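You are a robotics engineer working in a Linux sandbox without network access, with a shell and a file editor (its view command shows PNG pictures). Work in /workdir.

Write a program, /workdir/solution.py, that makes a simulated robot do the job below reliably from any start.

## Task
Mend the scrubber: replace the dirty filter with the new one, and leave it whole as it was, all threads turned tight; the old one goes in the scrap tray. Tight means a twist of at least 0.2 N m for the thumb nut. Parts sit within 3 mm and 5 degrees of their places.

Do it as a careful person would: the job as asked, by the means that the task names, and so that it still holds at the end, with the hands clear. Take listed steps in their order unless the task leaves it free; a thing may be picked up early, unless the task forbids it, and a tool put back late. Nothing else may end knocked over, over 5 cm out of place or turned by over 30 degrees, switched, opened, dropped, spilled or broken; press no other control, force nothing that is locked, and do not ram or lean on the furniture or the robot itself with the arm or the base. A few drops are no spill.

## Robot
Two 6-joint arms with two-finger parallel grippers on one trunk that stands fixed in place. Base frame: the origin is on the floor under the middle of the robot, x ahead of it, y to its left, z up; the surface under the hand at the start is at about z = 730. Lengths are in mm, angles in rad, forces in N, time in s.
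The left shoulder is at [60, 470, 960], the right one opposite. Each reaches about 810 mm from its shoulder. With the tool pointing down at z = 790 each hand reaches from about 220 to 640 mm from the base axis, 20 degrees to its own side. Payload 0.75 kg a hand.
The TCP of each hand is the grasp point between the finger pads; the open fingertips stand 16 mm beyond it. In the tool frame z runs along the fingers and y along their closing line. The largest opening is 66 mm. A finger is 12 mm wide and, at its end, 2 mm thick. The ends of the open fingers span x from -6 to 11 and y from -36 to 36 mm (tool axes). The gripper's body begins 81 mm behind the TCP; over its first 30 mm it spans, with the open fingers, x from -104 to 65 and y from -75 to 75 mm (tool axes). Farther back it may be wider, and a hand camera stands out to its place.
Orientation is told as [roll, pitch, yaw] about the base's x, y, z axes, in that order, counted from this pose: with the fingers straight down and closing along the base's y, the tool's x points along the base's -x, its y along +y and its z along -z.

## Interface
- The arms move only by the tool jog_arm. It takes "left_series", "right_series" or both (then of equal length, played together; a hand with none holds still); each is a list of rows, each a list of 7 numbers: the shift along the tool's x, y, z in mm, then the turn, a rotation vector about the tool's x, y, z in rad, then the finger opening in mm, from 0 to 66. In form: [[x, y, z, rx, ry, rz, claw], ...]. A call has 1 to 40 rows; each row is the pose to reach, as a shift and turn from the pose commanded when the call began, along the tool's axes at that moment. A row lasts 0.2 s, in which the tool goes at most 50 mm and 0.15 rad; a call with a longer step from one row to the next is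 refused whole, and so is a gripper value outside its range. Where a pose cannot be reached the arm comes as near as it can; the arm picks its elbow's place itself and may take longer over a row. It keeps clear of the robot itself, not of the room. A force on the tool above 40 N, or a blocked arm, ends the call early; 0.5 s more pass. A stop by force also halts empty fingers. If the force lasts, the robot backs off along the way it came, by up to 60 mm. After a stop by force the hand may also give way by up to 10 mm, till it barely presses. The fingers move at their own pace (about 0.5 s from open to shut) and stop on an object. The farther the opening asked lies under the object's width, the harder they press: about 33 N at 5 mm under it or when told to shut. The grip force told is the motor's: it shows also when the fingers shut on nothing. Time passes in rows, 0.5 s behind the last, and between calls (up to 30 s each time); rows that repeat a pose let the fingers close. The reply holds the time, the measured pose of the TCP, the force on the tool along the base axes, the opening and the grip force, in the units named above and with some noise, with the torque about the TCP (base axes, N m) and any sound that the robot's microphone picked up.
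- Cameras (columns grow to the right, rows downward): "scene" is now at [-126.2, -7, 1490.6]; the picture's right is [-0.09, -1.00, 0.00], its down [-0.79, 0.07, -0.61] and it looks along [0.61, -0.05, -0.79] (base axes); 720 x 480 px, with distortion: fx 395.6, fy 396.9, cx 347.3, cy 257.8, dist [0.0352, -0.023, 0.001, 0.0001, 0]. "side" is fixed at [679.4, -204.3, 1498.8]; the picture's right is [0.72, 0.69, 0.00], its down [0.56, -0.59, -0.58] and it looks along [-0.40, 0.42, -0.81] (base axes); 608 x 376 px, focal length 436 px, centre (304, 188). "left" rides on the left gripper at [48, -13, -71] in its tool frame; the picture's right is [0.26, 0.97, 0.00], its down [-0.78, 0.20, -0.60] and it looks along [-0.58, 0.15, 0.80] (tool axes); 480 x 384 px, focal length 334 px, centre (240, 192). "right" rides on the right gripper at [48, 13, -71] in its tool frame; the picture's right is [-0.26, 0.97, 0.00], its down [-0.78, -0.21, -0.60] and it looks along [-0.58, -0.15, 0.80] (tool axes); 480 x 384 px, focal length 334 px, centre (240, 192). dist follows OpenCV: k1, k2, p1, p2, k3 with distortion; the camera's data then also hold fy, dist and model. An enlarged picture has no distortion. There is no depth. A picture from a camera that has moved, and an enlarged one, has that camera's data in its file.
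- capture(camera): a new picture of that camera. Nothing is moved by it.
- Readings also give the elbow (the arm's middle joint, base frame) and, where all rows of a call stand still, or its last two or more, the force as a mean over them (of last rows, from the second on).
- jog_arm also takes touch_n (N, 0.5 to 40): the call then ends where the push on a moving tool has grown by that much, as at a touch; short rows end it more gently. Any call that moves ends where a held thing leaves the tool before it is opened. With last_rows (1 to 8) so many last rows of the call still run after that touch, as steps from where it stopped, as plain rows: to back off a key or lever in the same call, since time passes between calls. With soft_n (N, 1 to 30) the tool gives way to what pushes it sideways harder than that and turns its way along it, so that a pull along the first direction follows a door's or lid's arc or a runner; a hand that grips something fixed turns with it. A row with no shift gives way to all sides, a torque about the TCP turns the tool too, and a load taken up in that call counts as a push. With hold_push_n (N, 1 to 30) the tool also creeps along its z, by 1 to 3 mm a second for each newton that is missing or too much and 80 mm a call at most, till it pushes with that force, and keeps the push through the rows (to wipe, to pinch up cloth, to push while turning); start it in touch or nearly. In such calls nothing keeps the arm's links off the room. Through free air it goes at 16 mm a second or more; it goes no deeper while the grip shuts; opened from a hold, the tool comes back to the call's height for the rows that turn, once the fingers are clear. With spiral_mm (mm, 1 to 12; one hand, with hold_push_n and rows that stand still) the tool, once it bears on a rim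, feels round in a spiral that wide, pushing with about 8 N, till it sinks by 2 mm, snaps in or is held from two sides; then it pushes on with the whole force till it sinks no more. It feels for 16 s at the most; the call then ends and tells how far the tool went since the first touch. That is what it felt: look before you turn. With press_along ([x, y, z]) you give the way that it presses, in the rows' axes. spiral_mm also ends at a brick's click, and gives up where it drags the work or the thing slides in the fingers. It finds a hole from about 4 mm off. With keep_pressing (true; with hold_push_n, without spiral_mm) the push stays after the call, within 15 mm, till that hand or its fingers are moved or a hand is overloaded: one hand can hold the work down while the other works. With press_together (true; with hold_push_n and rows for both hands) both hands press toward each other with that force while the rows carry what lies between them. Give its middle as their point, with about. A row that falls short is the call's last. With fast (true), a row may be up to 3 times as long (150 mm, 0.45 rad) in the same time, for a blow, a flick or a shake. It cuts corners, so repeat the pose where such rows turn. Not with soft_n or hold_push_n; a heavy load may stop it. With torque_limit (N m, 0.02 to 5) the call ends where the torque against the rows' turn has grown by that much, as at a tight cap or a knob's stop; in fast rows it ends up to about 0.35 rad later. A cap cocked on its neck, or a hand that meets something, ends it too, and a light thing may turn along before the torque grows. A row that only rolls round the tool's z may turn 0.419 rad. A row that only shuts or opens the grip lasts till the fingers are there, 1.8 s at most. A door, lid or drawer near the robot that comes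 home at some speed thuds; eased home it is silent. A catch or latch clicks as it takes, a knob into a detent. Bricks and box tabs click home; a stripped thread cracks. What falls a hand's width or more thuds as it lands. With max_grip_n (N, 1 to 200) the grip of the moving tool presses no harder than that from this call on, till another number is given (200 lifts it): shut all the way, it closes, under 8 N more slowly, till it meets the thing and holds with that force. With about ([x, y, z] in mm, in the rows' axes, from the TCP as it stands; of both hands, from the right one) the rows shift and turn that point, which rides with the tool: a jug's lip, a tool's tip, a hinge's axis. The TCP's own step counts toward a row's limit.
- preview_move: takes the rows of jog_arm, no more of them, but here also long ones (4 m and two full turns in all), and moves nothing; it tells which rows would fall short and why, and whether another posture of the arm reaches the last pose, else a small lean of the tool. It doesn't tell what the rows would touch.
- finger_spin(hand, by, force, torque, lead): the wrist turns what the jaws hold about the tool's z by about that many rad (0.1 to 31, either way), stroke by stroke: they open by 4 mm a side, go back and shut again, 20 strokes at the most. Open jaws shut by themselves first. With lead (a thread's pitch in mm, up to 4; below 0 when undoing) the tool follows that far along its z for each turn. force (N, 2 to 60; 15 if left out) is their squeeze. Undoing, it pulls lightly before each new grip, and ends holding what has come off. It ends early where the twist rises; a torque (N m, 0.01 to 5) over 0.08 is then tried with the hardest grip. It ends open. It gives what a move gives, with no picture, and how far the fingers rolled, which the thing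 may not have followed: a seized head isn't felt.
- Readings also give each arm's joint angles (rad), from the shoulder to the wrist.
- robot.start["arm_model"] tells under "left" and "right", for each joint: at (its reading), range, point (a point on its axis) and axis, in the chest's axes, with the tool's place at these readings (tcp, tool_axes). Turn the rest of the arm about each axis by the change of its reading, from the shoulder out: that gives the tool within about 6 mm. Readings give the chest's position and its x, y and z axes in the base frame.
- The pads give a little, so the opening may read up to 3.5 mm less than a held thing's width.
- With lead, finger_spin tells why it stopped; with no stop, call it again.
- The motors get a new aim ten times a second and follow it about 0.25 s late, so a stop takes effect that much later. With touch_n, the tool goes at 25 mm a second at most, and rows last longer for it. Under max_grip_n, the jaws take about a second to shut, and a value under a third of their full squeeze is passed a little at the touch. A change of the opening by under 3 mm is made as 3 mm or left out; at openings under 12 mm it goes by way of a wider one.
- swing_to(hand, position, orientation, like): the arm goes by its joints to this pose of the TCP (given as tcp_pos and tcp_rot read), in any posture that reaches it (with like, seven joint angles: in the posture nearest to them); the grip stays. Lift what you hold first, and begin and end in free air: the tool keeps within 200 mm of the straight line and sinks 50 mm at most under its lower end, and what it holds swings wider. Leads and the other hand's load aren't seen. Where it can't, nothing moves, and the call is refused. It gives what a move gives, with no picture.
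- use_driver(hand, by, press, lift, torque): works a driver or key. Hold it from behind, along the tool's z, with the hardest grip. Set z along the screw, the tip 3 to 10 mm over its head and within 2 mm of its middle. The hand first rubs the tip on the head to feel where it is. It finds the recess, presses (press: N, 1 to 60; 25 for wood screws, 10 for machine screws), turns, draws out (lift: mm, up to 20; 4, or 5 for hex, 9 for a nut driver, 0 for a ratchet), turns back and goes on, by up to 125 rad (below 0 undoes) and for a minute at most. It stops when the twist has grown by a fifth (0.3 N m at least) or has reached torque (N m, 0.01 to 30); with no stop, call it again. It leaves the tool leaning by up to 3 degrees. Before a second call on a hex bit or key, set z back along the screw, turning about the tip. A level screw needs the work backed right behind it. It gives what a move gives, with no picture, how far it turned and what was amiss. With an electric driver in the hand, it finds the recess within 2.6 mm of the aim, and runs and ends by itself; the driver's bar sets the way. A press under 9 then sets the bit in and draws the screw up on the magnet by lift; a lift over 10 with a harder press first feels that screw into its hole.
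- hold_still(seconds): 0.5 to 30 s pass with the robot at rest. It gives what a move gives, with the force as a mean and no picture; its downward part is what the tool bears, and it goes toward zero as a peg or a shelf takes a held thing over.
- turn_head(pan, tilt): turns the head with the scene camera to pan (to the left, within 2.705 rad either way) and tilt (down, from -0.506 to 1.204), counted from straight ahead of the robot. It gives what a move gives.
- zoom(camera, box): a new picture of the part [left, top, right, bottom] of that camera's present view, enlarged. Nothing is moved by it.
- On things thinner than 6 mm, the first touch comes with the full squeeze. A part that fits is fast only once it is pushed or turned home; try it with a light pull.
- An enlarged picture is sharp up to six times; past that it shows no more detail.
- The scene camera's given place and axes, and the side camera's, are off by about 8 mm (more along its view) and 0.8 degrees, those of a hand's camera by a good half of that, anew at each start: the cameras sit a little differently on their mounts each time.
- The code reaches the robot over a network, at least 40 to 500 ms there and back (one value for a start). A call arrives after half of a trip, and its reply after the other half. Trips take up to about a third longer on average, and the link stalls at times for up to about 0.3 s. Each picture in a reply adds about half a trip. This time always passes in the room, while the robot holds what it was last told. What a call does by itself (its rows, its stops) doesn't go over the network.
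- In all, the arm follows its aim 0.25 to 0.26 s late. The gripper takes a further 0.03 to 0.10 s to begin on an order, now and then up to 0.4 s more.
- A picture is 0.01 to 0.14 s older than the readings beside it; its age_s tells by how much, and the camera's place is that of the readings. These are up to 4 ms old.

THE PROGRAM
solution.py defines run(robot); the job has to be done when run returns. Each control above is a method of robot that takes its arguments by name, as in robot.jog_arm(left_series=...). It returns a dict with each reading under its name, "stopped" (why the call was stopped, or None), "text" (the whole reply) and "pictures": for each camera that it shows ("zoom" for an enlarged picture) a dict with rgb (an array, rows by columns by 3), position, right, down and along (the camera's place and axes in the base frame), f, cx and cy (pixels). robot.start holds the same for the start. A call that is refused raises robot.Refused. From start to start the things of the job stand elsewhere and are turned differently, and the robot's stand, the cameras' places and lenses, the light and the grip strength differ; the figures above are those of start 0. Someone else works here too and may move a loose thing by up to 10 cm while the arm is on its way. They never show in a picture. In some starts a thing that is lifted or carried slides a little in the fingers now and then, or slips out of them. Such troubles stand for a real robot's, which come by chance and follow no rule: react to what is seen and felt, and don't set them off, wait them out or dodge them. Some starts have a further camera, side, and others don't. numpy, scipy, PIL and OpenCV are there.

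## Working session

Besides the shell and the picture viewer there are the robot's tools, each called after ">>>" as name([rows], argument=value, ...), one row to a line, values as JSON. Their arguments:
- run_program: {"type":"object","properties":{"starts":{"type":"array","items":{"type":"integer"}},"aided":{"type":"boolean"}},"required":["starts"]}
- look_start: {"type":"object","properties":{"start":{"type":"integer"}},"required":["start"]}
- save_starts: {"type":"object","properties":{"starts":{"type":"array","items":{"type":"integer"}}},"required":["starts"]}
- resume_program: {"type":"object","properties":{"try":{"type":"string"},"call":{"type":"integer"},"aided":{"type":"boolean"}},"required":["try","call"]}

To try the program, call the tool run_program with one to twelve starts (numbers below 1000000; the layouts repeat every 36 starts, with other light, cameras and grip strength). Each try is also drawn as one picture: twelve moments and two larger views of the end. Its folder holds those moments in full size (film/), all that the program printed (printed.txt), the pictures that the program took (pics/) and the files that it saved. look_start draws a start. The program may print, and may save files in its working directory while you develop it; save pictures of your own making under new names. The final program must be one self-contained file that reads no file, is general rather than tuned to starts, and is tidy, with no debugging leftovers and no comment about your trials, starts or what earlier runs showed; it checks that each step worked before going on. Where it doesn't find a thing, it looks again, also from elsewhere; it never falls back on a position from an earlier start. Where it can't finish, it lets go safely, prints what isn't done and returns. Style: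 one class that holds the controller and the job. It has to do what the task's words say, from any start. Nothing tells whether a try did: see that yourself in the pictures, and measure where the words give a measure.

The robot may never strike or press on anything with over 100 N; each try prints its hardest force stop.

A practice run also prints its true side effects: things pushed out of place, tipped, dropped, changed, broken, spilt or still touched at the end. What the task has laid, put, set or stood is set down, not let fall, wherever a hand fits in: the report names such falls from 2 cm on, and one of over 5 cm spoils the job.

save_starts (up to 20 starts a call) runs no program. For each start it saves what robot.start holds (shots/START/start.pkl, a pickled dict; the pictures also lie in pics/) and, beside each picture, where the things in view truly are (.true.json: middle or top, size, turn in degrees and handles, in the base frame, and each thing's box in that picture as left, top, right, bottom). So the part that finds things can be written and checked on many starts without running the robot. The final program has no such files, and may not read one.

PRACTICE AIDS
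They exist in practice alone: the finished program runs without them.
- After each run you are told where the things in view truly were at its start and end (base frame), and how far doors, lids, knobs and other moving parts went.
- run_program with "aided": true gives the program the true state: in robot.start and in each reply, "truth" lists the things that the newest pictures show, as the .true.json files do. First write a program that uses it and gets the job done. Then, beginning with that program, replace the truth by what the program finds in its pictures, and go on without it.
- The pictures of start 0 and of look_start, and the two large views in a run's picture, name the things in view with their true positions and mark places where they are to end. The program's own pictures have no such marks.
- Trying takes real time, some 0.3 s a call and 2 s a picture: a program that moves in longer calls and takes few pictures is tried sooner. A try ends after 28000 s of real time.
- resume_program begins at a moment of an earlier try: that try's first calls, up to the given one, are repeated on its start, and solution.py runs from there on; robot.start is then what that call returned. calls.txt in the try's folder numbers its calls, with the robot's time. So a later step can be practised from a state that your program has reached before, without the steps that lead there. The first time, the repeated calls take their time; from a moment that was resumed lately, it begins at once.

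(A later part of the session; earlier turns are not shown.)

```bash
cd /workdir/dev; wc -l *.py; cat job.py
```

```text
    12 an1.py
    25 an2.py
    20 an3.py
     6 an4.py
    17 an5.py
    39 an6.py
    14 an7.py
    32 base.py
    10 c2.py
    19 c3.py
    57 cat.py
    19 col.py
    22 creep.py
   310 ctl.py
    49 dbg.py
    91 devmain.py
    20 e1.py
    29 e10.py
    18 e2.py
    30 e3.py
    33 e4.py
    31 e5.py
    29 e6.py
    16 e7.py
    23 e8.py
    25 e9.py
    26 ecc.py
     4 ed.py
   292 eye.py
    68 fing.py
   521 job.py
    28 kin.py
  1463 lib.py
     1 m.py
     9 raw.py
   283 see.py
    22 st.py
     8 t1.py
    16 t10.py
    20 t2.py
    16 t3.py
    11 t4.py
    34 t5.py
    11 t6.py
    19 t7.py
    18 t8.py
    13 t9.py
    10 tw.py
    51 vis.py
    21 zs.py
  3961 total
    # Room for the hands

    def room(self, points, skip):
        """How far these points keep from the robot, the leaflet, what is beside the board and all things but one."""
        local = apply(inv(self.scrubber.pose), points)
        x, y, z = local.T
        gaps = [np.maximum(points[:, 0] - 176, points[:, 2] - 866), 0.8 * (148 + 0.72 * z - y),
                np.maximum(285 - abs(x), z - 77), np.maximum(beyond(local, *BRACKETS), z - 8)]
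        for thing in self.things:
            if thing is not skip and thing.pose is not None and not thing.lost:
                local = apply(inv(thing.pose), points)
                for *rim, _, top in self.shape_of(thing)['solids']:
                    aside = abs(beyond(local, *rim) + 1.5) - 1.5 if thing is self.tray else beyond(local, *rim)
                    gaps.append(np.maximum(aside, 2.5 * (local[:, 2] - top)))
        return np.min(gaps)

    def opening(self, thing):
        return min(thing.width + 15, 66)

    def hold_for(self, thing, lean=0.0, along=0.0):
        """The tool's pose, in the thing's frame, that grips it."""
        tips = shift(along, 0, thing.height - thing.depth) @ hanging(0) @ frame(turn([0, lean, 0]))
        return tips @ shift(0 if thing.round else -3, 0, -TIP)

    def plan_grasp(self, thing):
        """Chooses the arm, the lean and the hold for a loose thing, and turns its noted pose to face that hand.

        The scrubber's own layers keep their way round where they can.
        """
        turns = [level(yaw) for yaw in np.arange(0, 6.2, np.pi / 4 if thing.round else np.pi)]
        hand, plans = hand_points(self.opening(thing)), []
        for lean in (0, 0.15, -0.15, 0.3, -0.3, 0.45, 0.6):
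            for arm in self.arms:
                poses = [thing.pose @ turned for turned in turns]
                if thing not in (self.fan, self.cartridge):
                    poses.sort(key=lambda pose: abs(self.posture(arm, pose @ self.hold_for(thing, lean))[5]))
                for pose in poses:
                    for along in (CENTRED,) if thing.round else (0, -14, 14):
                        hold = self.hold_for(thing, lean, along)
                        cost = self.shortfall(arm, pose @ hold) + 3 * max(4 - self.room(apply(pose @ hold, hand), thing), 0)
                        if cost == 0:
                            thing.pose = pose
                            return arm, lean, hold
                        plans.append((cost + 10 * abs(lean), pose, (arm, lean, hold)))
        _, thing.pose, plan = min(plans, key=lambda entry: entry[0])
        return plan

    def free_place(self, arm, blocked):
        """A free place on the board for the hand's load, as near to its wish as can be, that the left hand reaches."""
        thing, points = arm.load, grid(180, 195, 7.5).reshape(-1, 3)
        hand, places = apply(inv(arm.held), hand_points(self.opening(thing))), []
        for point in sorted(points[points[:, 1] < 60], key=lambda point: np.linalg.norm(point[:2] - thing.wish)):
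            for yaw in (0.5, 1, 0, -0.5):
                place = self.scrubber.pose @ level(yaw * np.pi, point)
                body = apply(place, skin(thing))
                if (np.linalg.norm(place[:2, 3] - self.left.points[0, :2]) > 580 or body[:, 0].min() < 212
                        or apply(inv(self.scrubber.pose), body)[:, 1].min() < -215
                        or any(np.linalg.norm((place - other)[:2, 3]) < 60 for other in blocked)
                        or self.in_tray(place, -20)):
                    continue
                cost = 3 * max(16 - self.room(body, thing), 0)
                if cost < 30:
                    cost += 3 * max(10 - self.room(apply(place, hand), thing), 0)
                if cost < 30:
                    places.append((cost + self.shortfall(arm, place @ inv(arm.held)), place))
                    if places[-1][0] == 0:
                        return place
        if not places:
            raise RuntimeError(f'there is no room for the {thing.name}')
        return min(places, key=lambda entry: entry[0])[1]

    def in_tray(self, pose, margin):
        return self.tray.pose is not None and beyond((inv(self.tray.pose) @ pose)[:3, 3], *self.tray.face) < -margin

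    # Taking and leaving

    def expect(self, done, otherwise):
        if not done:
            raise InterruptedError(otherwise)

    def open_for(self, arm, thing):
        arm.gap = arm.opening = self.opening(thing)

    def close_on(self, arm, thing, pose):
        """Grips the thing that stands at this pose and takes it as the hand's load."""
        self.expect(abs(self.grip(arm, 0) + 1 - thing.width) < 4, f'the fingers did not close on the {thing.name}')
        arm.load, arm.held, thing.pose = thing, inv(self.tool(arm)) @ pose, None

    def load_pose(self, arm):
        return self.tool(arm) @ arm.held

    def pick(self, thing):
        """Takes a loose thing with the hand that suits it best."""
        arm, lean, hold = self.plan_grasp(thing)
        self.rest(self.right if arm is self.left else self.left)
        self.open_for(arm, thing)
        self.travel(arm, shift(z=65) @ thing.pose @ shift(x=60 * lean - 30) @ hold)
        self.expect(self.look(arm, thing, FAR), f'the {thing.name} is no longer where it was')
        self.settle(arm, shift(z=26) @ thing.pose @ hold, 2, 4, 0.03)
        self.expect(self.look(arm, thing, NEAR), f'the {thing.name} is no longer where it was')
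        self.settle(arm, shift(z=22) @ thing.pose @ hold, 2, 6, 0.03)
        self.move(arm, shift(z=1) @ thing.pose @ hold, pace=4, touch_n=25)
        self.expect(self.settle(arm, thing.pose @ hold, 1 if thing.round else 1.6, 2.2, 0.03, 0.03),
                    f'the fingers did not come round the {thing.name}')
        self.close_on(arm, thing, thing.pose)
        self.move(arm, shift(z=15) @ self.tool(arm), pace=5)
        self.check_hold(arm)
        return arm

    def set_down(self, arm, place):
        """Lowers the load onto a place and lets go; tells whether the way down was free."""
        goal = place @ inv(arm.held)
        self.travel(arm, shift(z=34) @ goal)
        self.check_hold(arm)
        goal = place @ inv(arm.held)
        self.settle(arm, shift(z=30) @ goal, 3, 6, 0.04)
        for depth in (6, 12):
            self.lower(arm, shift(z=-depth) @ goal)
            if (self.load_pose(arm) - place)[2, 3] < depth / 2:
                self.let_go(arm)
                return True
        self.move(arm, shift(z=50) @ goal, pace=8)
        return False

    def let_go(self, arm):
        self.bear(arm, 0.5)
        self.open_for(arm, self.release(arm))
        self.grip(arm, arm.gap)
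        self.move(arm, shift(z=34) @ self.tool(arm), pace=7)

    def set_aside(self, arm):
        """Sets the load down on a free place of the board."""
        thing, blocked = arm.load, []
        for _ in range(4):
            self.glance(self.tray, *[self.new] * (self.new is not thing and self.new not in self.layers))
            place = self.free_place(arm, blocked)
            if self.set_down(arm, place):
                self.expect(self.look(arm, thing, NEAR), f'the {thing.name} is not where it was set down')
                return
            blocked.append(place)
        raise RuntimeError(f'the {thing.name} could not be set down')

    def scrap(self, arm):
        """Lays the load in the middle of the scrap tray."""
        thing = arm.load
        self.glance(self.tray)
        if self.tray.lost or self.tray.pose is None:
            self.search(self.tray)
        places = [self.tray.pose @ level(yaw, (0, 0, 4)) for yaw in (0, np.pi)]
        place = min(places, key=lambda place: self.shortfall(arm, place @ inv(arm.held)) + abs(self.posture(arm, place @ inv(arm.held))[5]))
        if not self.set_down(arm, place):
            self.tray.lost = True
            raise InterruptedError('something is in the way in the scrap tray')
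        self.expect(self.look(arm, thing, NEAR), f'the {thing.name} is not where it was set down')
        if not self.look(arm, self.tray, FAR):
            self.search(self.tray)
        self.expect(self.in_tray(thing.pose, 25) and tilt_of(thing.pose) < 0.1, f'the {thing.name} does not lie in the scrap tray')

    # The layers

    def reseat(self, pose):
        """Takes the scrubber, which has ridden up on its brackets, by its top and slides it until it can drop between them."""
        arm = self.left
        hold = shift(z=self.stack_top(self.layers) - self.fan.height) @ self.hold_for(self.fan)
        self.open_for(arm, self.fan)
        self.travel(arm, pose @ shift(z=max(STUD_TOP - self.stack_top(self.layers), 0) + 24) @ hold)
        self.settle(arm, pose @ shift(z=20) @ hold, 1.5, 4)
        self.settle(arm, pose @ hold, 1.5, 2.5)
        if abs(self.grip(arm, 0) + 1 - self.fan.width) < 4:
            downhill = 3.5 * pose[:2, 2] / max(np.hypot(*pose[:2, 2]), 0.05)
            place = level(yaw_of(self.scrubber.pose), (*self.scrubber.pose[:2, 3] + downhill, pose[2, 3]))
            self.move(arm, place @ inv(level(yaw_of(pose), pose[:3, 3])) @ self.tool(arm), pace=2)
        self.bear(arm, 0.5)
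        self.grip(arm, arm.opening)
        self.move(arm, shift(z=34) @ self.tool(arm), pace=7)

    def take_off(self, part):
        """Draws the top layer off the studs."""
        arm, hold = self.left, self.hold_for(part)
        self.rest(self.right)
        self.open_for(arm, part)
        tips = STUD_TOP - self.stack_top(self.layers)
        self.travel(arm, self.on_stack(z=tips + 36 - part.height) @ hold)
        self.sight(arm)
        self.settle(arm, self.on_stack(z=20 - part.height) @ hold, 1.5, 4, 0.02)
        if not self.sight(arm):
            self.expect(not self.sight_again(), 'the scrubber has shifted')
            raise RuntimeError('the scrubber does not look as it should')
        self.settle(arm, self.on_stack(z=-part.height) @ hold, 1.0, 2)
        self.close_on(arm, part, self.on_stack(z=-part.height))
        self.layers.pop()
        self.check_hold(arm)
        self.draw_off(arm)
        self.check_hold(arm)
        return arm

    def height_on_studs(self, arm):
        return (inv(self.on_stack()) @ self.load_pose(arm))[2, 3]

    def draw_off(self, arm):
        """Lifts the layer in the hand along the studs until it is over their tips."""
        for _ in range(10):
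            height = self.height_on_studs(arm)
            if height > STUD_TOP - self.stack_top(self.layers) + 6:
                return
            self.move(arm, self.on_stack(z=height + 14) @ inv(arm.held), pace=3)
        raise InterruptedError(f'the {arm.load.name} does not come off the studs')

    def sits_well(self, arm):
        """Whether the left hand holds its load straight and deep enough to fit it."""
        thing = arm.load
        off = self.hold_for(thing) @ arm.held
        return arm is self.left and tilt_of(off) < 0.1 and thing.depth + off[2, 3] > 2.5 and (not thing.round or abs(off[0, 3]) < 4)

    def put_on(self, arm):
        """Finds the studs with the layer in the hand, slides it down them and leaves it on the stack."""
        part, tips = arm.load, STUD_TOP - self.stack_top(self.layers)

        def goal(z, aside=0j):
            return self.on_stack(z=z) @ shift(aside.real, aside.imag) @ inv(arm.held)

        self.travel(arm, goal(tips + 22))
        for aside in self.stud_shift + DABS:
            self.expect(self.check_hold(arm) and self.sits_well(arm), f'the {part.name} has slid in the fingers')
            self.dab(arm, goal(tips, aside), 12, 0.006)
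            if self.height_on_studs(arm) < tips - 4:
                break
            self.lift(arm, goal(tips + 8)[2, 3])
        else:
            self.set_aside(arm)
            self.sight_again()
            raise InterruptedError(f'the {part.name} did not find the studs')
        entered = inv(self.on_stack()) @ self.load_pose(arm)
        aside = entered[0, 3] + 1j * entered[1, 3]
        for _ in range(6):
            if self.height_on_studs(arm) > 1.5:
                self.lower(arm, goal(max(self.height_on_studs(arm) - 22, -8), aside))
        self.check_hold(arm)
        if self.height_on_studs(arm) > 3:
            self.draw_off(arm)
            raise InterruptedError(f'the {part.name} sticks on the studs')
        self.stud_shift = (self.stud_shift + aside) / 3
        self.let_go(arm)
        self.layers.append(part)
        if not (self.sight(arm) or self.sight_again()):
            self.layers.pop().lost = True
            raise InterruptedError(f'the {part.name} does not sit on the stack')
        part.pose = None

    # The nuts

    def over_nut(self, x, rise, reading, along=0.0):
        """The left tool's pose that grips a nut on a stud while the last joint has this reading."""
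        pose = self.on_stack(x, rise) @ self.hold_for(self.nuts[0])
        return pose @ level(self.posture(self.left, pose)[5] - reading) @ shift(x=-along)

    def reach_nut(self, nut, reading):
        """Brings the open left hand over a nut that is on its stud."""
        arm = self.left
        self.rest(self.right)
        self.open_for(arm, nut)
        self.travel(arm, self.over_nut(nut.stud, nut.rise + 32, reading))
        self.sight(arm)
        self.settle(arm, self.over_nut(nut.stud, nut.rise + 14, reading), 2, 4)
        if not self.sight(arm):
            self.expect(not self.sight_again(), 'the scrubber has shifted')
            raise RuntimeError('the scrubber does not look as it should')
        if self.nut_rise(nut) is None:
            nut.pose, nut.stud, nut.lost = self.on_stack(nut.stud), None, True
            raise InterruptedError(f'the {nut.name} is not on its stud')

    def grip_nut(self, nut, force, along):
        """Comes down round the nut and grips it above the fan, so far from the pads' edge that it can't be squeezed out."""
        arm = self.left
        for _ in range(6):
            self.bear(arm, 0.6)
            self.expect(self.settle(arm, self.over_nut(nut.stud, max(nut.rise - 1, 0.3), arm.q[5], along), 1.1, 2.5, 0.1),
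                        f'the hand did not come round the {nut.name}')
            self.bear(arm, 0.5)
            closed = abs(self.grip(arm, 0, force) + 0.5 - nut.width) < 3
            x, _, height = (inv(self.tool(arm)) @ self.on_stack(nut.stud))[:3, 3] - (along, 0, TIP)
            if closed and (nut.rise == THREAD or abs(x) < 1.8 and 2 < height < nut.rise + 9.5):
                return
            self.expect(closed or height > nut.rise + 9.5, f'the fingers did not close on the {nut.name}')
            self.grip(arm, self.opening(nut))
        raise InterruptedError(f'the {nut.name} does not come to the middle of the pads')

    def twirl(self, nut, to):
        """Turns the gripped nut until the last joint has this reading, and keeps count of its turns."""
        arm, start = self.left, self.left.q[5]
        try:
            self.roll(arm, to)
        finally:
            nut.rise = np.clip(nut.rise + (arm.q[5] - start) * PITCH / (2 * np.pi), 0, THREAD)

    def stroke(self, nut, rise):
        """Turns a loose nut toward this height, as far as the wrist goes, with a light grip that does not rock the scrubber."""
        self.grip_nut(nut, LIGHT, CENTRED)
        self.twirl(nut, np.clip(self.left.q[5] + (rise - nut.rise) * 2 * np.pi / PITCH, -STROKE, STROKE))

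    def turn_back(self, nut, reading):
        """Opens, turns back well clear of the fan, and tells how high the nut is seen to stand."""
        arm = self.left
        self.bear(arm, 0.3)
        self.grip(arm, self.opening(nut))
        self.lift(arm, self.over_nut(nut.stud, nut.rise + 7, reading)[2, 3])
        self.roll(arm, reading)
        rise = self.nut_rise(nut)
        self.expect(rise is not None, f'the {nut.name} is not seen on its stud')
        nut.rise = np.clip(np.clip(nut.rise, rise - 1.8, rise + 1.8), 0, THREAD)
        return rise

    def loosen(self, nut):
        self.grip_nut(nut, 200, DEEP)
        self.bear(self.left, 1.5)
        self.twirl(nut, 0.9 - STROKE)
        if self.read(self.left, 'moment')[2] < -0.16:
            nut.rise = 0.0

    def unscrew(self, nut):
        """Turns a nut off its stud and keeps it in the hand; the fingers stay shut after a stroke that may have freed it."""
        self.reach_nut(nut, -STROKE)
        for _ in range(20):
            if nut.rise < 0.1:
                self.loosen(nut)
            elif nut.rise < THREAD - 0.5:
                self.stroke(nut, THREAD - 0.35)
            else:
                self.stroke(nut, THREAD + 1)
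                if self.lift_off(nut):
                    return self.left
            self.turn_back(nut, -STROKE)
        raise InterruptedError(f'the {nut.name} does not come off')

    def lift_off(self, nut):
        """Lifts the gripped nut from its stud, and puts it back if the scrubber comes along; tells whether it came alone."""
        arm, x = self.left, nut.stud
        self.expect(abs(self.grip(arm, 0) + 1 - nut.width) < 4, f'the fingers lost the {nut.name}')
        tool = self.tool(arm)
        arm.load, arm.held, nut.stud = nut, inv(tool) @ level(yaw_of(tool), self.on_stack(x, THREAD)[:3, 3]), None
        self.lift(arm, tool[2, 3] + 9)
        picture = self.snap(arm)
        self.check_hold(arm, picture)
        share, pose = self.stance(arm, picture)
        if share < 0.35 or apply(inv(self.scrubber.pose) @ pose, (x, 0, STUD_TOP))[2] < STUD_TOP + 4:
            return True
        self.lower(arm, shift(z=-5) @ tool)
        arm.load, nut.stud, nut.rise = None, x, THREAD - 0.4
        return False

    def start_nut(self, arm, x):
        """Sets the nut in the hand on a stud; a first touch beside the hole tells how deep the nut sits in the fingers."""
        nut, tip = arm.load, STUD_TOP - self.stack_top(self.layers)

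        def goal(z, aside=0j):
            tool = self.over_nut(x, z, STROKE)
            return shift(*(self.on_stack(x, z) - tool @ arm.held)[:3, 3]) @ tool @ shift(aside.real, aside.imag)

        def measure(depth_doubt):
            picture = self.snap(arm)
            self.expect(self.check_hold(arm, picture, depth_doubt) and self.sits_well(arm), f'the {nut.name} has slid in the fingers')
            self.sight(arm, picture)

        self.travel(arm, goal(35))
        measure(2)
        self.settle(arm, goal(tip + 12), 2, 4)
        measure(2)
        self.dab(arm, goal(tip, 4j), 10, 0.1)
        measure(2)
        self.expect(abs(self.height_on_studs(arm) - tip) < 4, f'the {nut.name} did not meet its stud')
        eye = self.tool(arm) @ self.mount(arm)
        arm.held = inv(self.tool(arm)) @ at_height(nut, self.load_pose(arm), eye, self.on_stack(z=tip)[2, 3])
        for aside in np.r_[0, 0, 0.7 * DABS[:7]]:
            self.lift(arm, self.tool(arm)[2, 3] + 8)
            self.dab(arm, goal(tip, aside), 10, 0.1)
            measure(0.03)
            *off, rise = (inv(self.on_stack(x)) @ self.load_pose(arm))[:3, 3]
            if tip - 4.5 < rise < tip - 1.5 and np.hypot(*off) < 2.5:
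                arm.load, nut.stud, nut.rise = None, x, THREAD
                self.bear(arm, 1.5)
                self.twirl(nut, STROKE - 1.5)
                self.turn_back(nut, STROKE)
                return
        raise InterruptedError(f'the {nut.name} did not find its stud')

    def wrench(self, nut):
        """Turns a nut on with the full grip until the fingers slip a little; tells the twist that was reached."""
        arm, twists = self.left, [0, 0]
        self.grip_nut(nut, 200, DEEP)
        self.bear(arm, 1.5)
        gap, height, end = self.read(arm, 'finger_gap'), self.tool(arm)[2, 3], arm.q[5] - 1.8
        while arm.q[5] > end and self.read(arm, 'finger_gap') > gap - 0.7 and self.tool(arm)[2, 3] < height + 3:
            self.play_rows(arm, [level(0.06 if max(twists) > FIRM else 0.2)] * 3)
            arm.aim[5] = arm.q[5]
            twists.append(self.read(arm, 'moment')[2])
            if max(twists[:-1]) <= FIRM < twists[-1]:
                end = arm.q[5] - 0.33
        return np.convolve(twists, np.ones(3) / 3).max()

    def screw_down(self, nut):
        """Runs a started nut down to just over the fan, since a light grip would slip off there, and turns it tight twice over."""
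        arm, twists = self.left, [0]
        for _ in range(22):
            if nut.rise > 0.15:
                self.stroke(nut, 0.08)
                self.turn_back(nut, STROKE)
                continue
            twist, nut.rise = self.wrench(nut), 0.0
            rise = self.turn_back(nut, STROKE)
            if twist < FIRM:
                continue
            if rise > 2.5:
                self.set_aside(self.unscrew(nut))
                raise InterruptedError(f'the {nut.name} bound on its thread')
            twists, nut.rise = sorted(twists + [twist]), 0.0
            if twists[-2] > TIGHT or len(twists) > 4 and twists[-1] > TIGHT:
                self.move(arm, shift(z=30) @ self.tool(arm), pace=7)
                return
        raise RuntimeError(f'the {nut.name} could not be turned tight')

    # The job

    def take(self, thing):
        """The arm that holds the thing, after taking it from wherever it is."""
        for arm in self.arms:
            if arm.load is thing:
                return arm
        if thing.lost or thing.pose is None and not thing.stud and thing not in self.layers:
            self.search(thing)
        if thing.stud:
            return self.unscrew(thing)
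        return self.take_off(thing) if thing in self.layers else self.pick(thing)

    def take_to_fit(self, thing):
        """Gets the thing straight into the left hand, by way of the board where that needs a new grip."""
        for _ in range(4):
            arm = self.take(thing)
            if self.sits_well(arm):
                return arm
            self.set_aside(arm)
        raise InterruptedError(f'the {thing.name} does not sit well in the hand')

    def fasten(self, nut, x):
        if nut.stud:
            self.reach_nut(nut, STROKE)
        else:
            self.start_nut(self.take_to_fit(nut), x)
        self.screw_down(nut)

    def prepare(self):
        for arm in self.arms:
            self.rest(arm)
        self.find_scrubber()
        self.tune_cameras()

    def finish(self):
        for thing in (self.old, self.tray):
            self.view(self.left, self.old.pose, 130)
            if not self.look(self.left, thing, FAR):
                self.search(thing)
        if not self.in_tray(self.old.pose, 25):
            self.scrap(self.take(self.old))
        if not self.sight_again():
            raise RuntimeError('the scrubber does not look whole')
        for arm in self.arms:
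            self.rest(arm)

    def steps(self):
        left, right = self.nuts
        return [('find the scrubber', self.prepare),
                ('take off the left nut', lambda: self.set_aside(self.take(left))),
                ('take off the right nut', lambda: self.set_aside(self.take(right))),
                ('take off the fan', lambda: self.set_aside(self.take(self.fan))),
                ('take off the cartridge', lambda: self.set_aside(self.take(self.cartridge))),
                ('lay the dirty filter in the scrap tray', lambda: self.scrap(self.take(self.old))),
                ('fit the new filter', lambda: self.put_on(self.take_to_fit(self.new))),
                ('fit the cartridge', lambda: self.put_on(self.take_to_fit(self.cartridge))),
                ('fit the fan', lambda: self.put_on(self.take_to_fit(self.fan))),
                ('tighten the left nut', lambda: self.fasten(left, -STUD)),
                ('tighten the right nut', lambda: self.fasten(right, STUD)),
                ('check the work', self.finish)]

    def back_off(self):
        """Lifts the hands off the work; those without a load first let go of what they grip."""
        for arm in self.arms:
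            if self.tool(arm)[2, 3] < self.state[26] + 135:
                if not arm.load and self.read(arm, 'finger_gap') > 20:
                    self.grip(arm, arm.opening)
                self.move(arm, shift(z=40) @ self.tool(arm), pace=4)

    def attempt(self, step):
        for tries in range(8):
            try:
                if tries:
                    self.back_off()
                    if self.scrubber.pose is not None and not self.left.load and any(nut.stud for nut in self.nuts):
                        self.sight_again()
                return step()
            except InterruptedError as trouble:
                print(f'Trying again: {trouble}.')
        raise RuntimeError('it went wrong too often')

    def give_up(self):
        """Sets down what the hands hold and takes them out of the way."""
        for action in (self.back_off, lambda: [self.set_aside(arm) for arm in self.arms if arm.load],
                       lambda: [self.rest(arm) for arm in self.arms]):
            try:
                action()
            except (InterruptedError, RuntimeError, self.robot.Refused) as trouble:
                print(f'While letting go: {trouble}.')

    def run(self):
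        steps = self.steps()
        for index, (_, step) in enumerate(steps):
            try:
                self.attempt(step)
            except (RuntimeError, self.robot.Refused) as trouble:
                self.give_up()
                print(f'Stopped because {trouble}. Not done: {"; ".join(name for name, _ in steps[index:])}.')
                return
        print('The scrubber has its new filter, both nuts are tight and the dirty filter lies in the scrap tray.')
```

```bash
cd /workdir/dev; cat ctl.py
```

```text
JOINTS = [0, 1, 3, 4, 5, 6]
PLAY = np.array([2.5, 20, 5, 2.5, 4, 3]) * 1e-3
DEAD = np.array([0.6, 1.5, 2.0, 1.5, 1.5, 2.5]) * 1e-3
SHOULDER = np.eye(6)[1]
BEND = 0.36
TIP = 16.3


def finger_corners(gap, side, back):
    """The four corners of a finger's cross section, so far behind its tip (tool frame)."""
    inner, outer = gap / 2 + 0.092 * back, gap / 2 + 2.2 + 0.42 * back
    return np.array([(x, side * y, TIP - back) for x in (-1.64 - 0.343 * back, 8.08 + 0.206 * back) for y in (inner, outer)])


def hand_points(gap):
    """Points on the fingers and on the underside of the gripper's body (tool frame)."""
    body = grid(84, 75, 12).reshape(-1, 3) + (-20, 0, -81)
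    body[body[:, 0] < -50, 2] -= 14
    return np.vstack([body] + [finger_corners(gap, side, back) for side in (-1, 1) for back in range(0, 81, 8)])


def finger_edges(gap):
    """The fingers' outline as their camera sees it, with the background on the left of each tangent."""
    rows = []
    for side in (-1, 1):
        tip = finger_corners(gap, side, 0)
        for a, b, n in ((finger_corners(gap, side, 32)[0], tip[0], 20), (tip[0], tip[2], 10), (tip[3], finger_corners(gap, side, 16)[3], 16)):
            rows += [[*(a + (b - a) * t), *(side * (b - a) / np.linalg.norm(b - a))] for t in np.linspace(0.12, 0.9, n)]
    return np.array(rows)


def camera_mount(picture, told, gap):
    """How a hand's camera truly sits on its mount, found from the outline of the black fingers."""
    edges = finger_edges(gap)
    grey = np.sqrt(picture['rgb'].astype(np.float32).max(2))
    dark = dict(picture, rgb=np.repeat(np.clip(grey, 0, 10.5)[..., None] * 24, 3, 2))
    rng, best, spread = np.random.default_rng(0), np.zeros((1, 3)), np.array([4.5, 3.5, 5.0])
    for blur in (10, 7, 5, 3.5, 2.5, 1.5):
        soft = cv2.GaussianBlur(dark['rgb'][..., 0], (0, 0), blur / 1.5)
        offsets = best[rng.integers(len(best), size=2500)] + rng.normal(size=(2500, 3)) * (spread if blur == 10 else blur / 5)
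        points = (edges[:, :3] - told[:3, 3] - offsets[:, None]) @ told[:3, :3]
        uv = pixels(picture, points)
        along = pixels(picture, points + 0.1 * edges[:, 3:] @ told[:3, :3]) - uv
        normal = along[..., ::-1] * (1, -1) / np.linalg.norm(along, axis=2, keepdims=True) * blur
        a, b = (cv2.remap(soft, (uv + k * normal).astype(np.float32), None, cv2.INTER_LINEAR, borderMode=cv2.BORDER_REPLICATE) for k in (-1, 1))
        best = offsets[np.argsort(-(b - a).mean(1))[:40]]
    guess = inv(frame(told[:3, :3], told[:3, 3] + best[0]))
    return inv(refine(dark, guess, edges, guess, np.repeat([5, 0.006], 3), (4, 3, 2, 2)).pose)


class Job:
    """Controls the robot and mends the scrubber.

    A step that goes wrong raises InterruptedError and is taken up again; RuntimeError gives the job up.
    """

    def __init__(self, robot):
        self.robot, self.reply = robot, robot.start
        self.things = catalogue()
        self.scrubber, self.tray, self.old, self.new, self.cartridge, self.fan, *self.nuts = self.things
        self.layers = [self.old, self.cartridge, self.fan]
        self.nuts[0].stud, self.nuts[1].stud = -STUD, STUD
        # The state: for each arm the errors of six joints and of its camera's mount, then the scrubber's x, y, z and yaw.
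        arm_doubts = [0.02, 0.04, 0.06, 0.06, 0.06, 0.08, 0.4, 0.4, 0.4, 0.005, 0.005, 0.005]
        self.state = np.r_[np.zeros(26), TABLE + 9, 0]
        self.doubt = np.diag(np.r_[arm_doubts, arm_doubts, 12, 12, 3, 0.03] ** 2)
        self.arms = self.left, self.right = self.arm_from_model('left', 1, 0), self.arm_from_model('right', -1, 12)
        self.scene, self.camera_shifts, self.stud_shift = None, {}, 0j

    # The arms

    def arm_from_model(self, hand, side, index):
        model, chest = self.reply['arm_model'][hand], np.array(self.reply['chest position'])
        axes, at = np.array(model['axis'])[JOINTS], np.array(model['at'])[JOINTS]
        points = np.array(model['point'])[JOINTS] + chest
        upper, fore = points[2] - points[1], points[4] - points[2]
        told = np.array([[0.256 * side, -0.776, -0.577], [0.967, 0.2055 * side, 0.153 * side], [0, -0.597, 0.803]])
        told = frame(Rotation.from_matrix(told).as_matrix(), (48, -12.8 * side, -71))
        return SimpleNamespace(
            hand=hand, side=side, index=index, at=at, q=at.copy(), aim=at.copy(), gap=66.0, points=points,
            limits=np.array(model['range'])[JOINTS], axes=axes / np.linalg.norm(axes, axis=1)[:, None],
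            home=frame(Rotation.from_matrix(np.array(model['tool_axes']).T).as_matrix(), model['tcp'] + chest),
            straight=at[2] - np.arccos(upper @ fore / np.linalg.norm(upper) / np.linalg.norm(fore)),
            load=None, held=None, opening=66.0, sighted=at.copy(), told_mount=told,
            mount=camera_mount(self.reply['pictures'][hand], told, self.reply[hand + '_finger_gap']))

    def call(self, name, **arguments):
        reply = getattr(self.robot, name)(**arguments)
        if 'left_tcp_pos' in reply:
            self.reply = reply
            for arm in self.arms:
                turned = Rotation.from_euler('xyz', self.read(arm, 'tcp_rot')).as_matrix()
                arm.q = self.joints_for(arm, frame(turned, self.read(arm, 'tcp_pos')) @ hanging(0),
                                        np.array(self.read(arm, 'joint angles'))[JOINTS], 0.001)
        return reply

    def read(self, arm, name):
        return self.reply[f'{arm.hand}_{name}']

    def joints_for(self, arm, read, angles, doubt):
        """Joint angles made finer by the tool's pose that was read with them."""
        pose, slope = self.forward(arm, angles)
        weight = np.repeat([1 / 0.2, 1 / 0.001], 3)
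        slope = slope * weight[:, None]
        return angles + np.linalg.solve(slope.T @ slope + np.eye(6) / doubt ** 2, slope.T @ (misfit(read, pose) * weight))

    def forward(self, arm, q):
        """The tool's pose at these joint angles, and its slope with each of them."""
        chain, lines = np.eye(4), []
        for point, axis, rotation in zip(arm.points, arm.axes, turn(arm.axes * (q - arm.at)[:, None])):
            lines.append((apply(chain, point), chain[:3, :3] @ axis))
            chain = chain @ frame(rotation, point - rotation @ point)
        pose = chain @ arm.home
        points, axes = np.array(lines).transpose(1, 0, 2)
        return pose, np.c_[np.cross(axes, pose[:3, 3] - points), axes].T

    def bias(self, arm):
        return self.state[arm.index:arm.index + 6]

    def tool(self, arm, q=None):
        """Where the tool truly is at these joint readings."""
        return self.forward(arm, (arm.q if q is None else q) + self.bias(arm))[0]

    def deviation(self, arm, goal, q):
        """The way from the fingertips at these joint readings to those of the goal, and their slope with each joint."""
        pose, slope = self.forward(arm, q + self.bias(arm))
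        slope[:3] += np.cross(slope[3:].T, TIP * pose[:3, 2]).T
        return misfit(goal @ shift(z=TIP), pose @ shift(z=TIP)), slope

    def inverse(self, arm, goal, q):
        """Joint readings near q for the goal; the elbow stays bent, and where the arm is too short the tool leans outward."""
        weight = np.repeat([1.0, 20.0], 3)
        low, high = arm.limits[:, 0] + 0.045, arm.limits[:, 1] - 0.045
        low[2], low[5], high[5] = arm.straight + BEND - self.bias(arm)[2] / 2, -9, 9
        q = np.clip(q, low, high)
        for _ in range(40):
            off, slope = self.deviation(arm, goal, q)
            step = lsq_linear(np.r_[slope * weight[:, None], 0.3 * np.eye(6)], np.r_[off * weight, np.zeros(6)],
                              (np.maximum(low - q, -0.3), np.minimum(high - q, 0.3)), 'bvls').x
            q = q + step
            if abs(step).max() < 2e-5:
                break
        return q

    def posture(self, arm, goal):
        """Joint readings for a goal anywhere over the table."""
        way = goal[:2, 3] - arm.points[0, :2]
        first = arm.home[:2, 3] - arm.points[0, :2]
        swing = np.arctan2(way[1], way[0]) - np.arctan2(first[1], first[0])
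        q = arm.at + np.r_[swing * arm.axes[0, 2], 0, 0, 0, 0, (yaw_of(goal) - yaw_of(arm.home) - swing) * arm.axes[5, 2]]
        q[5] = wrapped(q[5])
        q = self.inverse(arm, goal, q)
        q[5] = np.clip(wrapped(q[5]), *(arm.limits[5] * 0.98))
        return q

    def play_rows(self, arm, aims, **options):
        """Sends aims (poses from the present command), split where they are too far apart for a row."""
        poses = [np.eye(4)]
        for aim in aims:
            start, way = poses[-1], misfit(aim, poses[-1])
            longest = 0.14 if way[:5] @ way[:5] > 1e-12 else 0.41
            count = int(max(np.linalg.norm(way[:3]) / 45, np.linalg.norm(way[3:]) / longest)) + 1
            poses += [nudged(start, way * (i + 1) / count) for i in range(count)]
        for i in range(0, len(poses) - 1, 40):
            part = [inv(poses[i]) @ pose for pose in poses[i + 1:i + 41]]
            rows = np.round([[*p[:3, 3], *turn_of(p[:3, :3]), arm.gap] for p in part], 4).tolist()
            stopped = self.call('jog_arm', **{arm.hand + '_series': rows}, **options)['stopped']
            if stopped:
                arm.aim = arm.q + SHOULDER * PLAY / 2
            if arm.load and self.read(arm, 'finger_gap') < arm.load.width - 9:
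                thing = self.release(arm)
                thing.lost = True
                raise InterruptedError(f'the {thing.name} slipped out of the hand')
            if stopped and 'touch_n' not in options:
                raise InterruptedError(f'the {arm.hand} hand was stopped')
            if stopped:
                return False
        return True

    def drive(self, arm, path, pressing=False, **options):
        """Runs through joint readings; each joint is led by the play of its friction so that it keeps to them."""
        before, mark, lead, aims = arm.q, arm.q, arm.aim - arm.q, []
        origin = inv(self.forward(arm, arm.aim)[0])
        for q in path:
            moved = abs(q - mark) > DEAD
            lead, mark = np.where(moved, np.sign(q - mark) * PLAY, lead), np.where(moved, q, mark)
            aims.append(origin @ self.forward(arm, q + lead)[0])
        if not self.play_rows(arm, aims + aims[-1:], **options):
            return False
        arm.aim = path[-1] + lead
        if not pressing:
            slid = np.sign(lead) * (arm.q - before) > 0.003
            arm.aim = arm.q + np.clip(np.where(slid, lead, arm.aim - arm.q), -PLAY, PLAY)
        return True

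    def move(self, arm, *goals, pace=22.0, **options):
        """Takes the tool along straight lines through the goals, at so many mm a row."""
        path = [arm.q]
        for goal in goals:
            first, last = path[-1], self.posture(arm, goal)
            start, end = self.tool(arm, first)[:3, 3], self.tool(arm, last)[:3, 3]
            count = int(max(np.linalg.norm(end - start) / pace, abs(last - first).max() / 0.12)) + 1
            for t in np.arange(1, count + 1) / count:
                q = first + t * (last - first)
                path.append(self.inverse(arm, frame(self.tool(arm, q)[:3, :3], start + t * (end - start)), q))
            path.append(last)
        return self.drive(arm, path[1:-1], **options)

    def bear(self, arm, share):
        """Leads the shoulder downward by this share of its play (over 1, the hand presses), and eases the other joints."""
        aim = arm.q + np.where(SHOULDER, share * PLAY, np.clip(arm.aim - arm.q, -PLAY, PLAY))
        if abs(aim - arm.aim).max() > 0.004:
            self.play_rows(arm, [inv(self.forward(arm, arm.aim)[0]) @ self.forward(arm, aim)[0]])
            arm.aim = aim

    def downward(self, arm, q):
        """The turn of the shoulder that lowers the tool by a mm."""
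        return SHOULDER / -self.forward(arm, q)[1][2, 1]

    def lift(self, arm, z):
        """Raises the tool to at least about this height, by the shoulder alone."""
        for _ in range(3):
            if (way := z - self.tool(arm)[2, 3]) > 2:
                self.drive(arm, [arm.q - self.downward(arm, arm.q) * way * share for share in (0.5, 1)])

    def lower(self, arm, goal):
        """Goes down toward a goal that may lie a little beyond a touch: the soft arm then presses with a few newtons."""
        self.move(arm, goal, pace=3, pressing=True, touch_n=25)

    def dab(self, arm, goal, depth, yaw):
        """Presses down through the goal by the shoulder alone, which keeps best to its way."""
        q = self.posture(arm, goal)
        down = self.downward(arm, q)
        self.settle(arm, self.tool(arm, q - 8 * down), 2, 3, 0.03, 0.02)
        self.bear(arm, 0.3)
        above = max((q - arm.q)[1] / down[1], 0)
        self.settle(arm, self.tool(arm, q - above * down), 0.45, 6, yaw, 0.025)
        self.drive(arm, [arm.q + down * way for way in np.linspace(1, above + depth, 8)], pressing=True)

    def travel(self, arm, goal):
        """Goes to the goal over the top of all that stands on the way."""
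        tool, (x, y, z) = self.tool(arm), self.state[24:27]
        if np.linalg.norm(goal[:2, 3] - tool[:2, 3]) < 40 and abs(self.posture(arm, goal)[5] - arm.q[5]) < 0.3:
            return self.move(arm, goal, pace=14)
        passes = np.linalg.norm(np.linspace(tool[:2, 3], goal[:2, 3]) - (x, y), axis=1).min() < 130
        safe = z + (138 if passes else 80)
        up, over = ([shift(z=safe - pose[2, 3]) @ pose] if pose[2, 3] < safe - 4 else [] for pose in (tool, goal))
        return self.move(arm, *up, *over, goal)

    def rest(self, arm):
        """Takes the hand aside, out of the way of the other hand and of the cameras."""
        goal = hanging(0, arm.points[0] + (240, -110 * arm.side, 0))
        goal[2, 3] = TABLE + 270
        if np.linalg.norm(goal[:3, 3] - self.tool(arm)[:3, 3]) > 50:
            self.travel(arm, goal)

    def shortfall(self, arm, goal):
        """By about how many mm the goal is out of the arm's reach."""
        off = misfit(goal, self.tool(arm, self.posture(arm, goal)))
        return max(np.linalg.norm(off[:3]) + 250 * np.linalg.norm(off[3:]) - 4, 0)

    def settle(self, arm, goal, across=0.8, height=1.5, yaw=0.008, lean=0.025):
        """Brings the tool to the goal, at the last without the elbow; tells whether it got there.

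        Every move scatters, and the more so the straighter the arm is.
        """
        q = self.posture(arm, goal)
        goal, bend, gain, pushed = self.tool(arm, q), q[2] - arm.straight, 0.85, 0.0
        across, height = max(across, 0.5 / bend), max(height, 1.25 / bend)
        for tries in range(12):
            if tries > 4:
                across, height = 1.1 * across, 1.1 * height
            off, slope = self.deviation(arm, goal, arm.q)
            before, lift = arm.q, abs(off[2]) > height
            if np.linalg.norm(off[:3]) > 18 or np.hypot(*off[3:5]) > lean or abs(off[5]) > 0.1:
                self.move(arm, goal, pace=8)
            elif np.hypot(*off[:2]) > across or lift or abs(off[5]) > yaw:
                weight = np.array([3, 3, 3 * lift, 60, 60, 200])
                slope = slope * weight[:, None] * [1, lift, 0, 1, 1, 1]
                step = gain * np.linalg.solve(slope.T @ slope + np.eye(6) * 400, slope.T @ (off * weight))
                self.drive(arm, [arm.q + step / 2, arm.q + step])
                gain = max(0.85 * gain, 0.5)
            else:
                return True
            pushed = pushed - off[2] if off[2] < -height and arm.q[1] < before[1] + 0.003 else 0
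            if pushed > 25:
                arm.aim = arm.aim + 0.7 * pushed * self.downward(arm, arm.q)
                self.bear(arm, 0)
                break
        return False

    def grip(self, arm, gap, force=200):
        arm.gap = gap
        self.play_rows(arm, [np.eye(4)], max_grip_n=force)
        return self.read(arm, 'finger_gap')

    def release(self, arm):
        """Notes that the hand's load is loose from now on, where the hand had it."""
        thing, arm.load = arm.load, None
        thing.pose = self.tool(arm) @ arm.held
        return thing

    def roll(self, arm, to):
        """Turns the last joint alone to this reading."""
        by = to - arm.q[5]
        count = int(abs(by) / 0.4) + 1
        self.play_rows(arm, [level(-by * (i + 1) / count) for i in range(count)])
        arm.aim[5] = arm.q[5]
```

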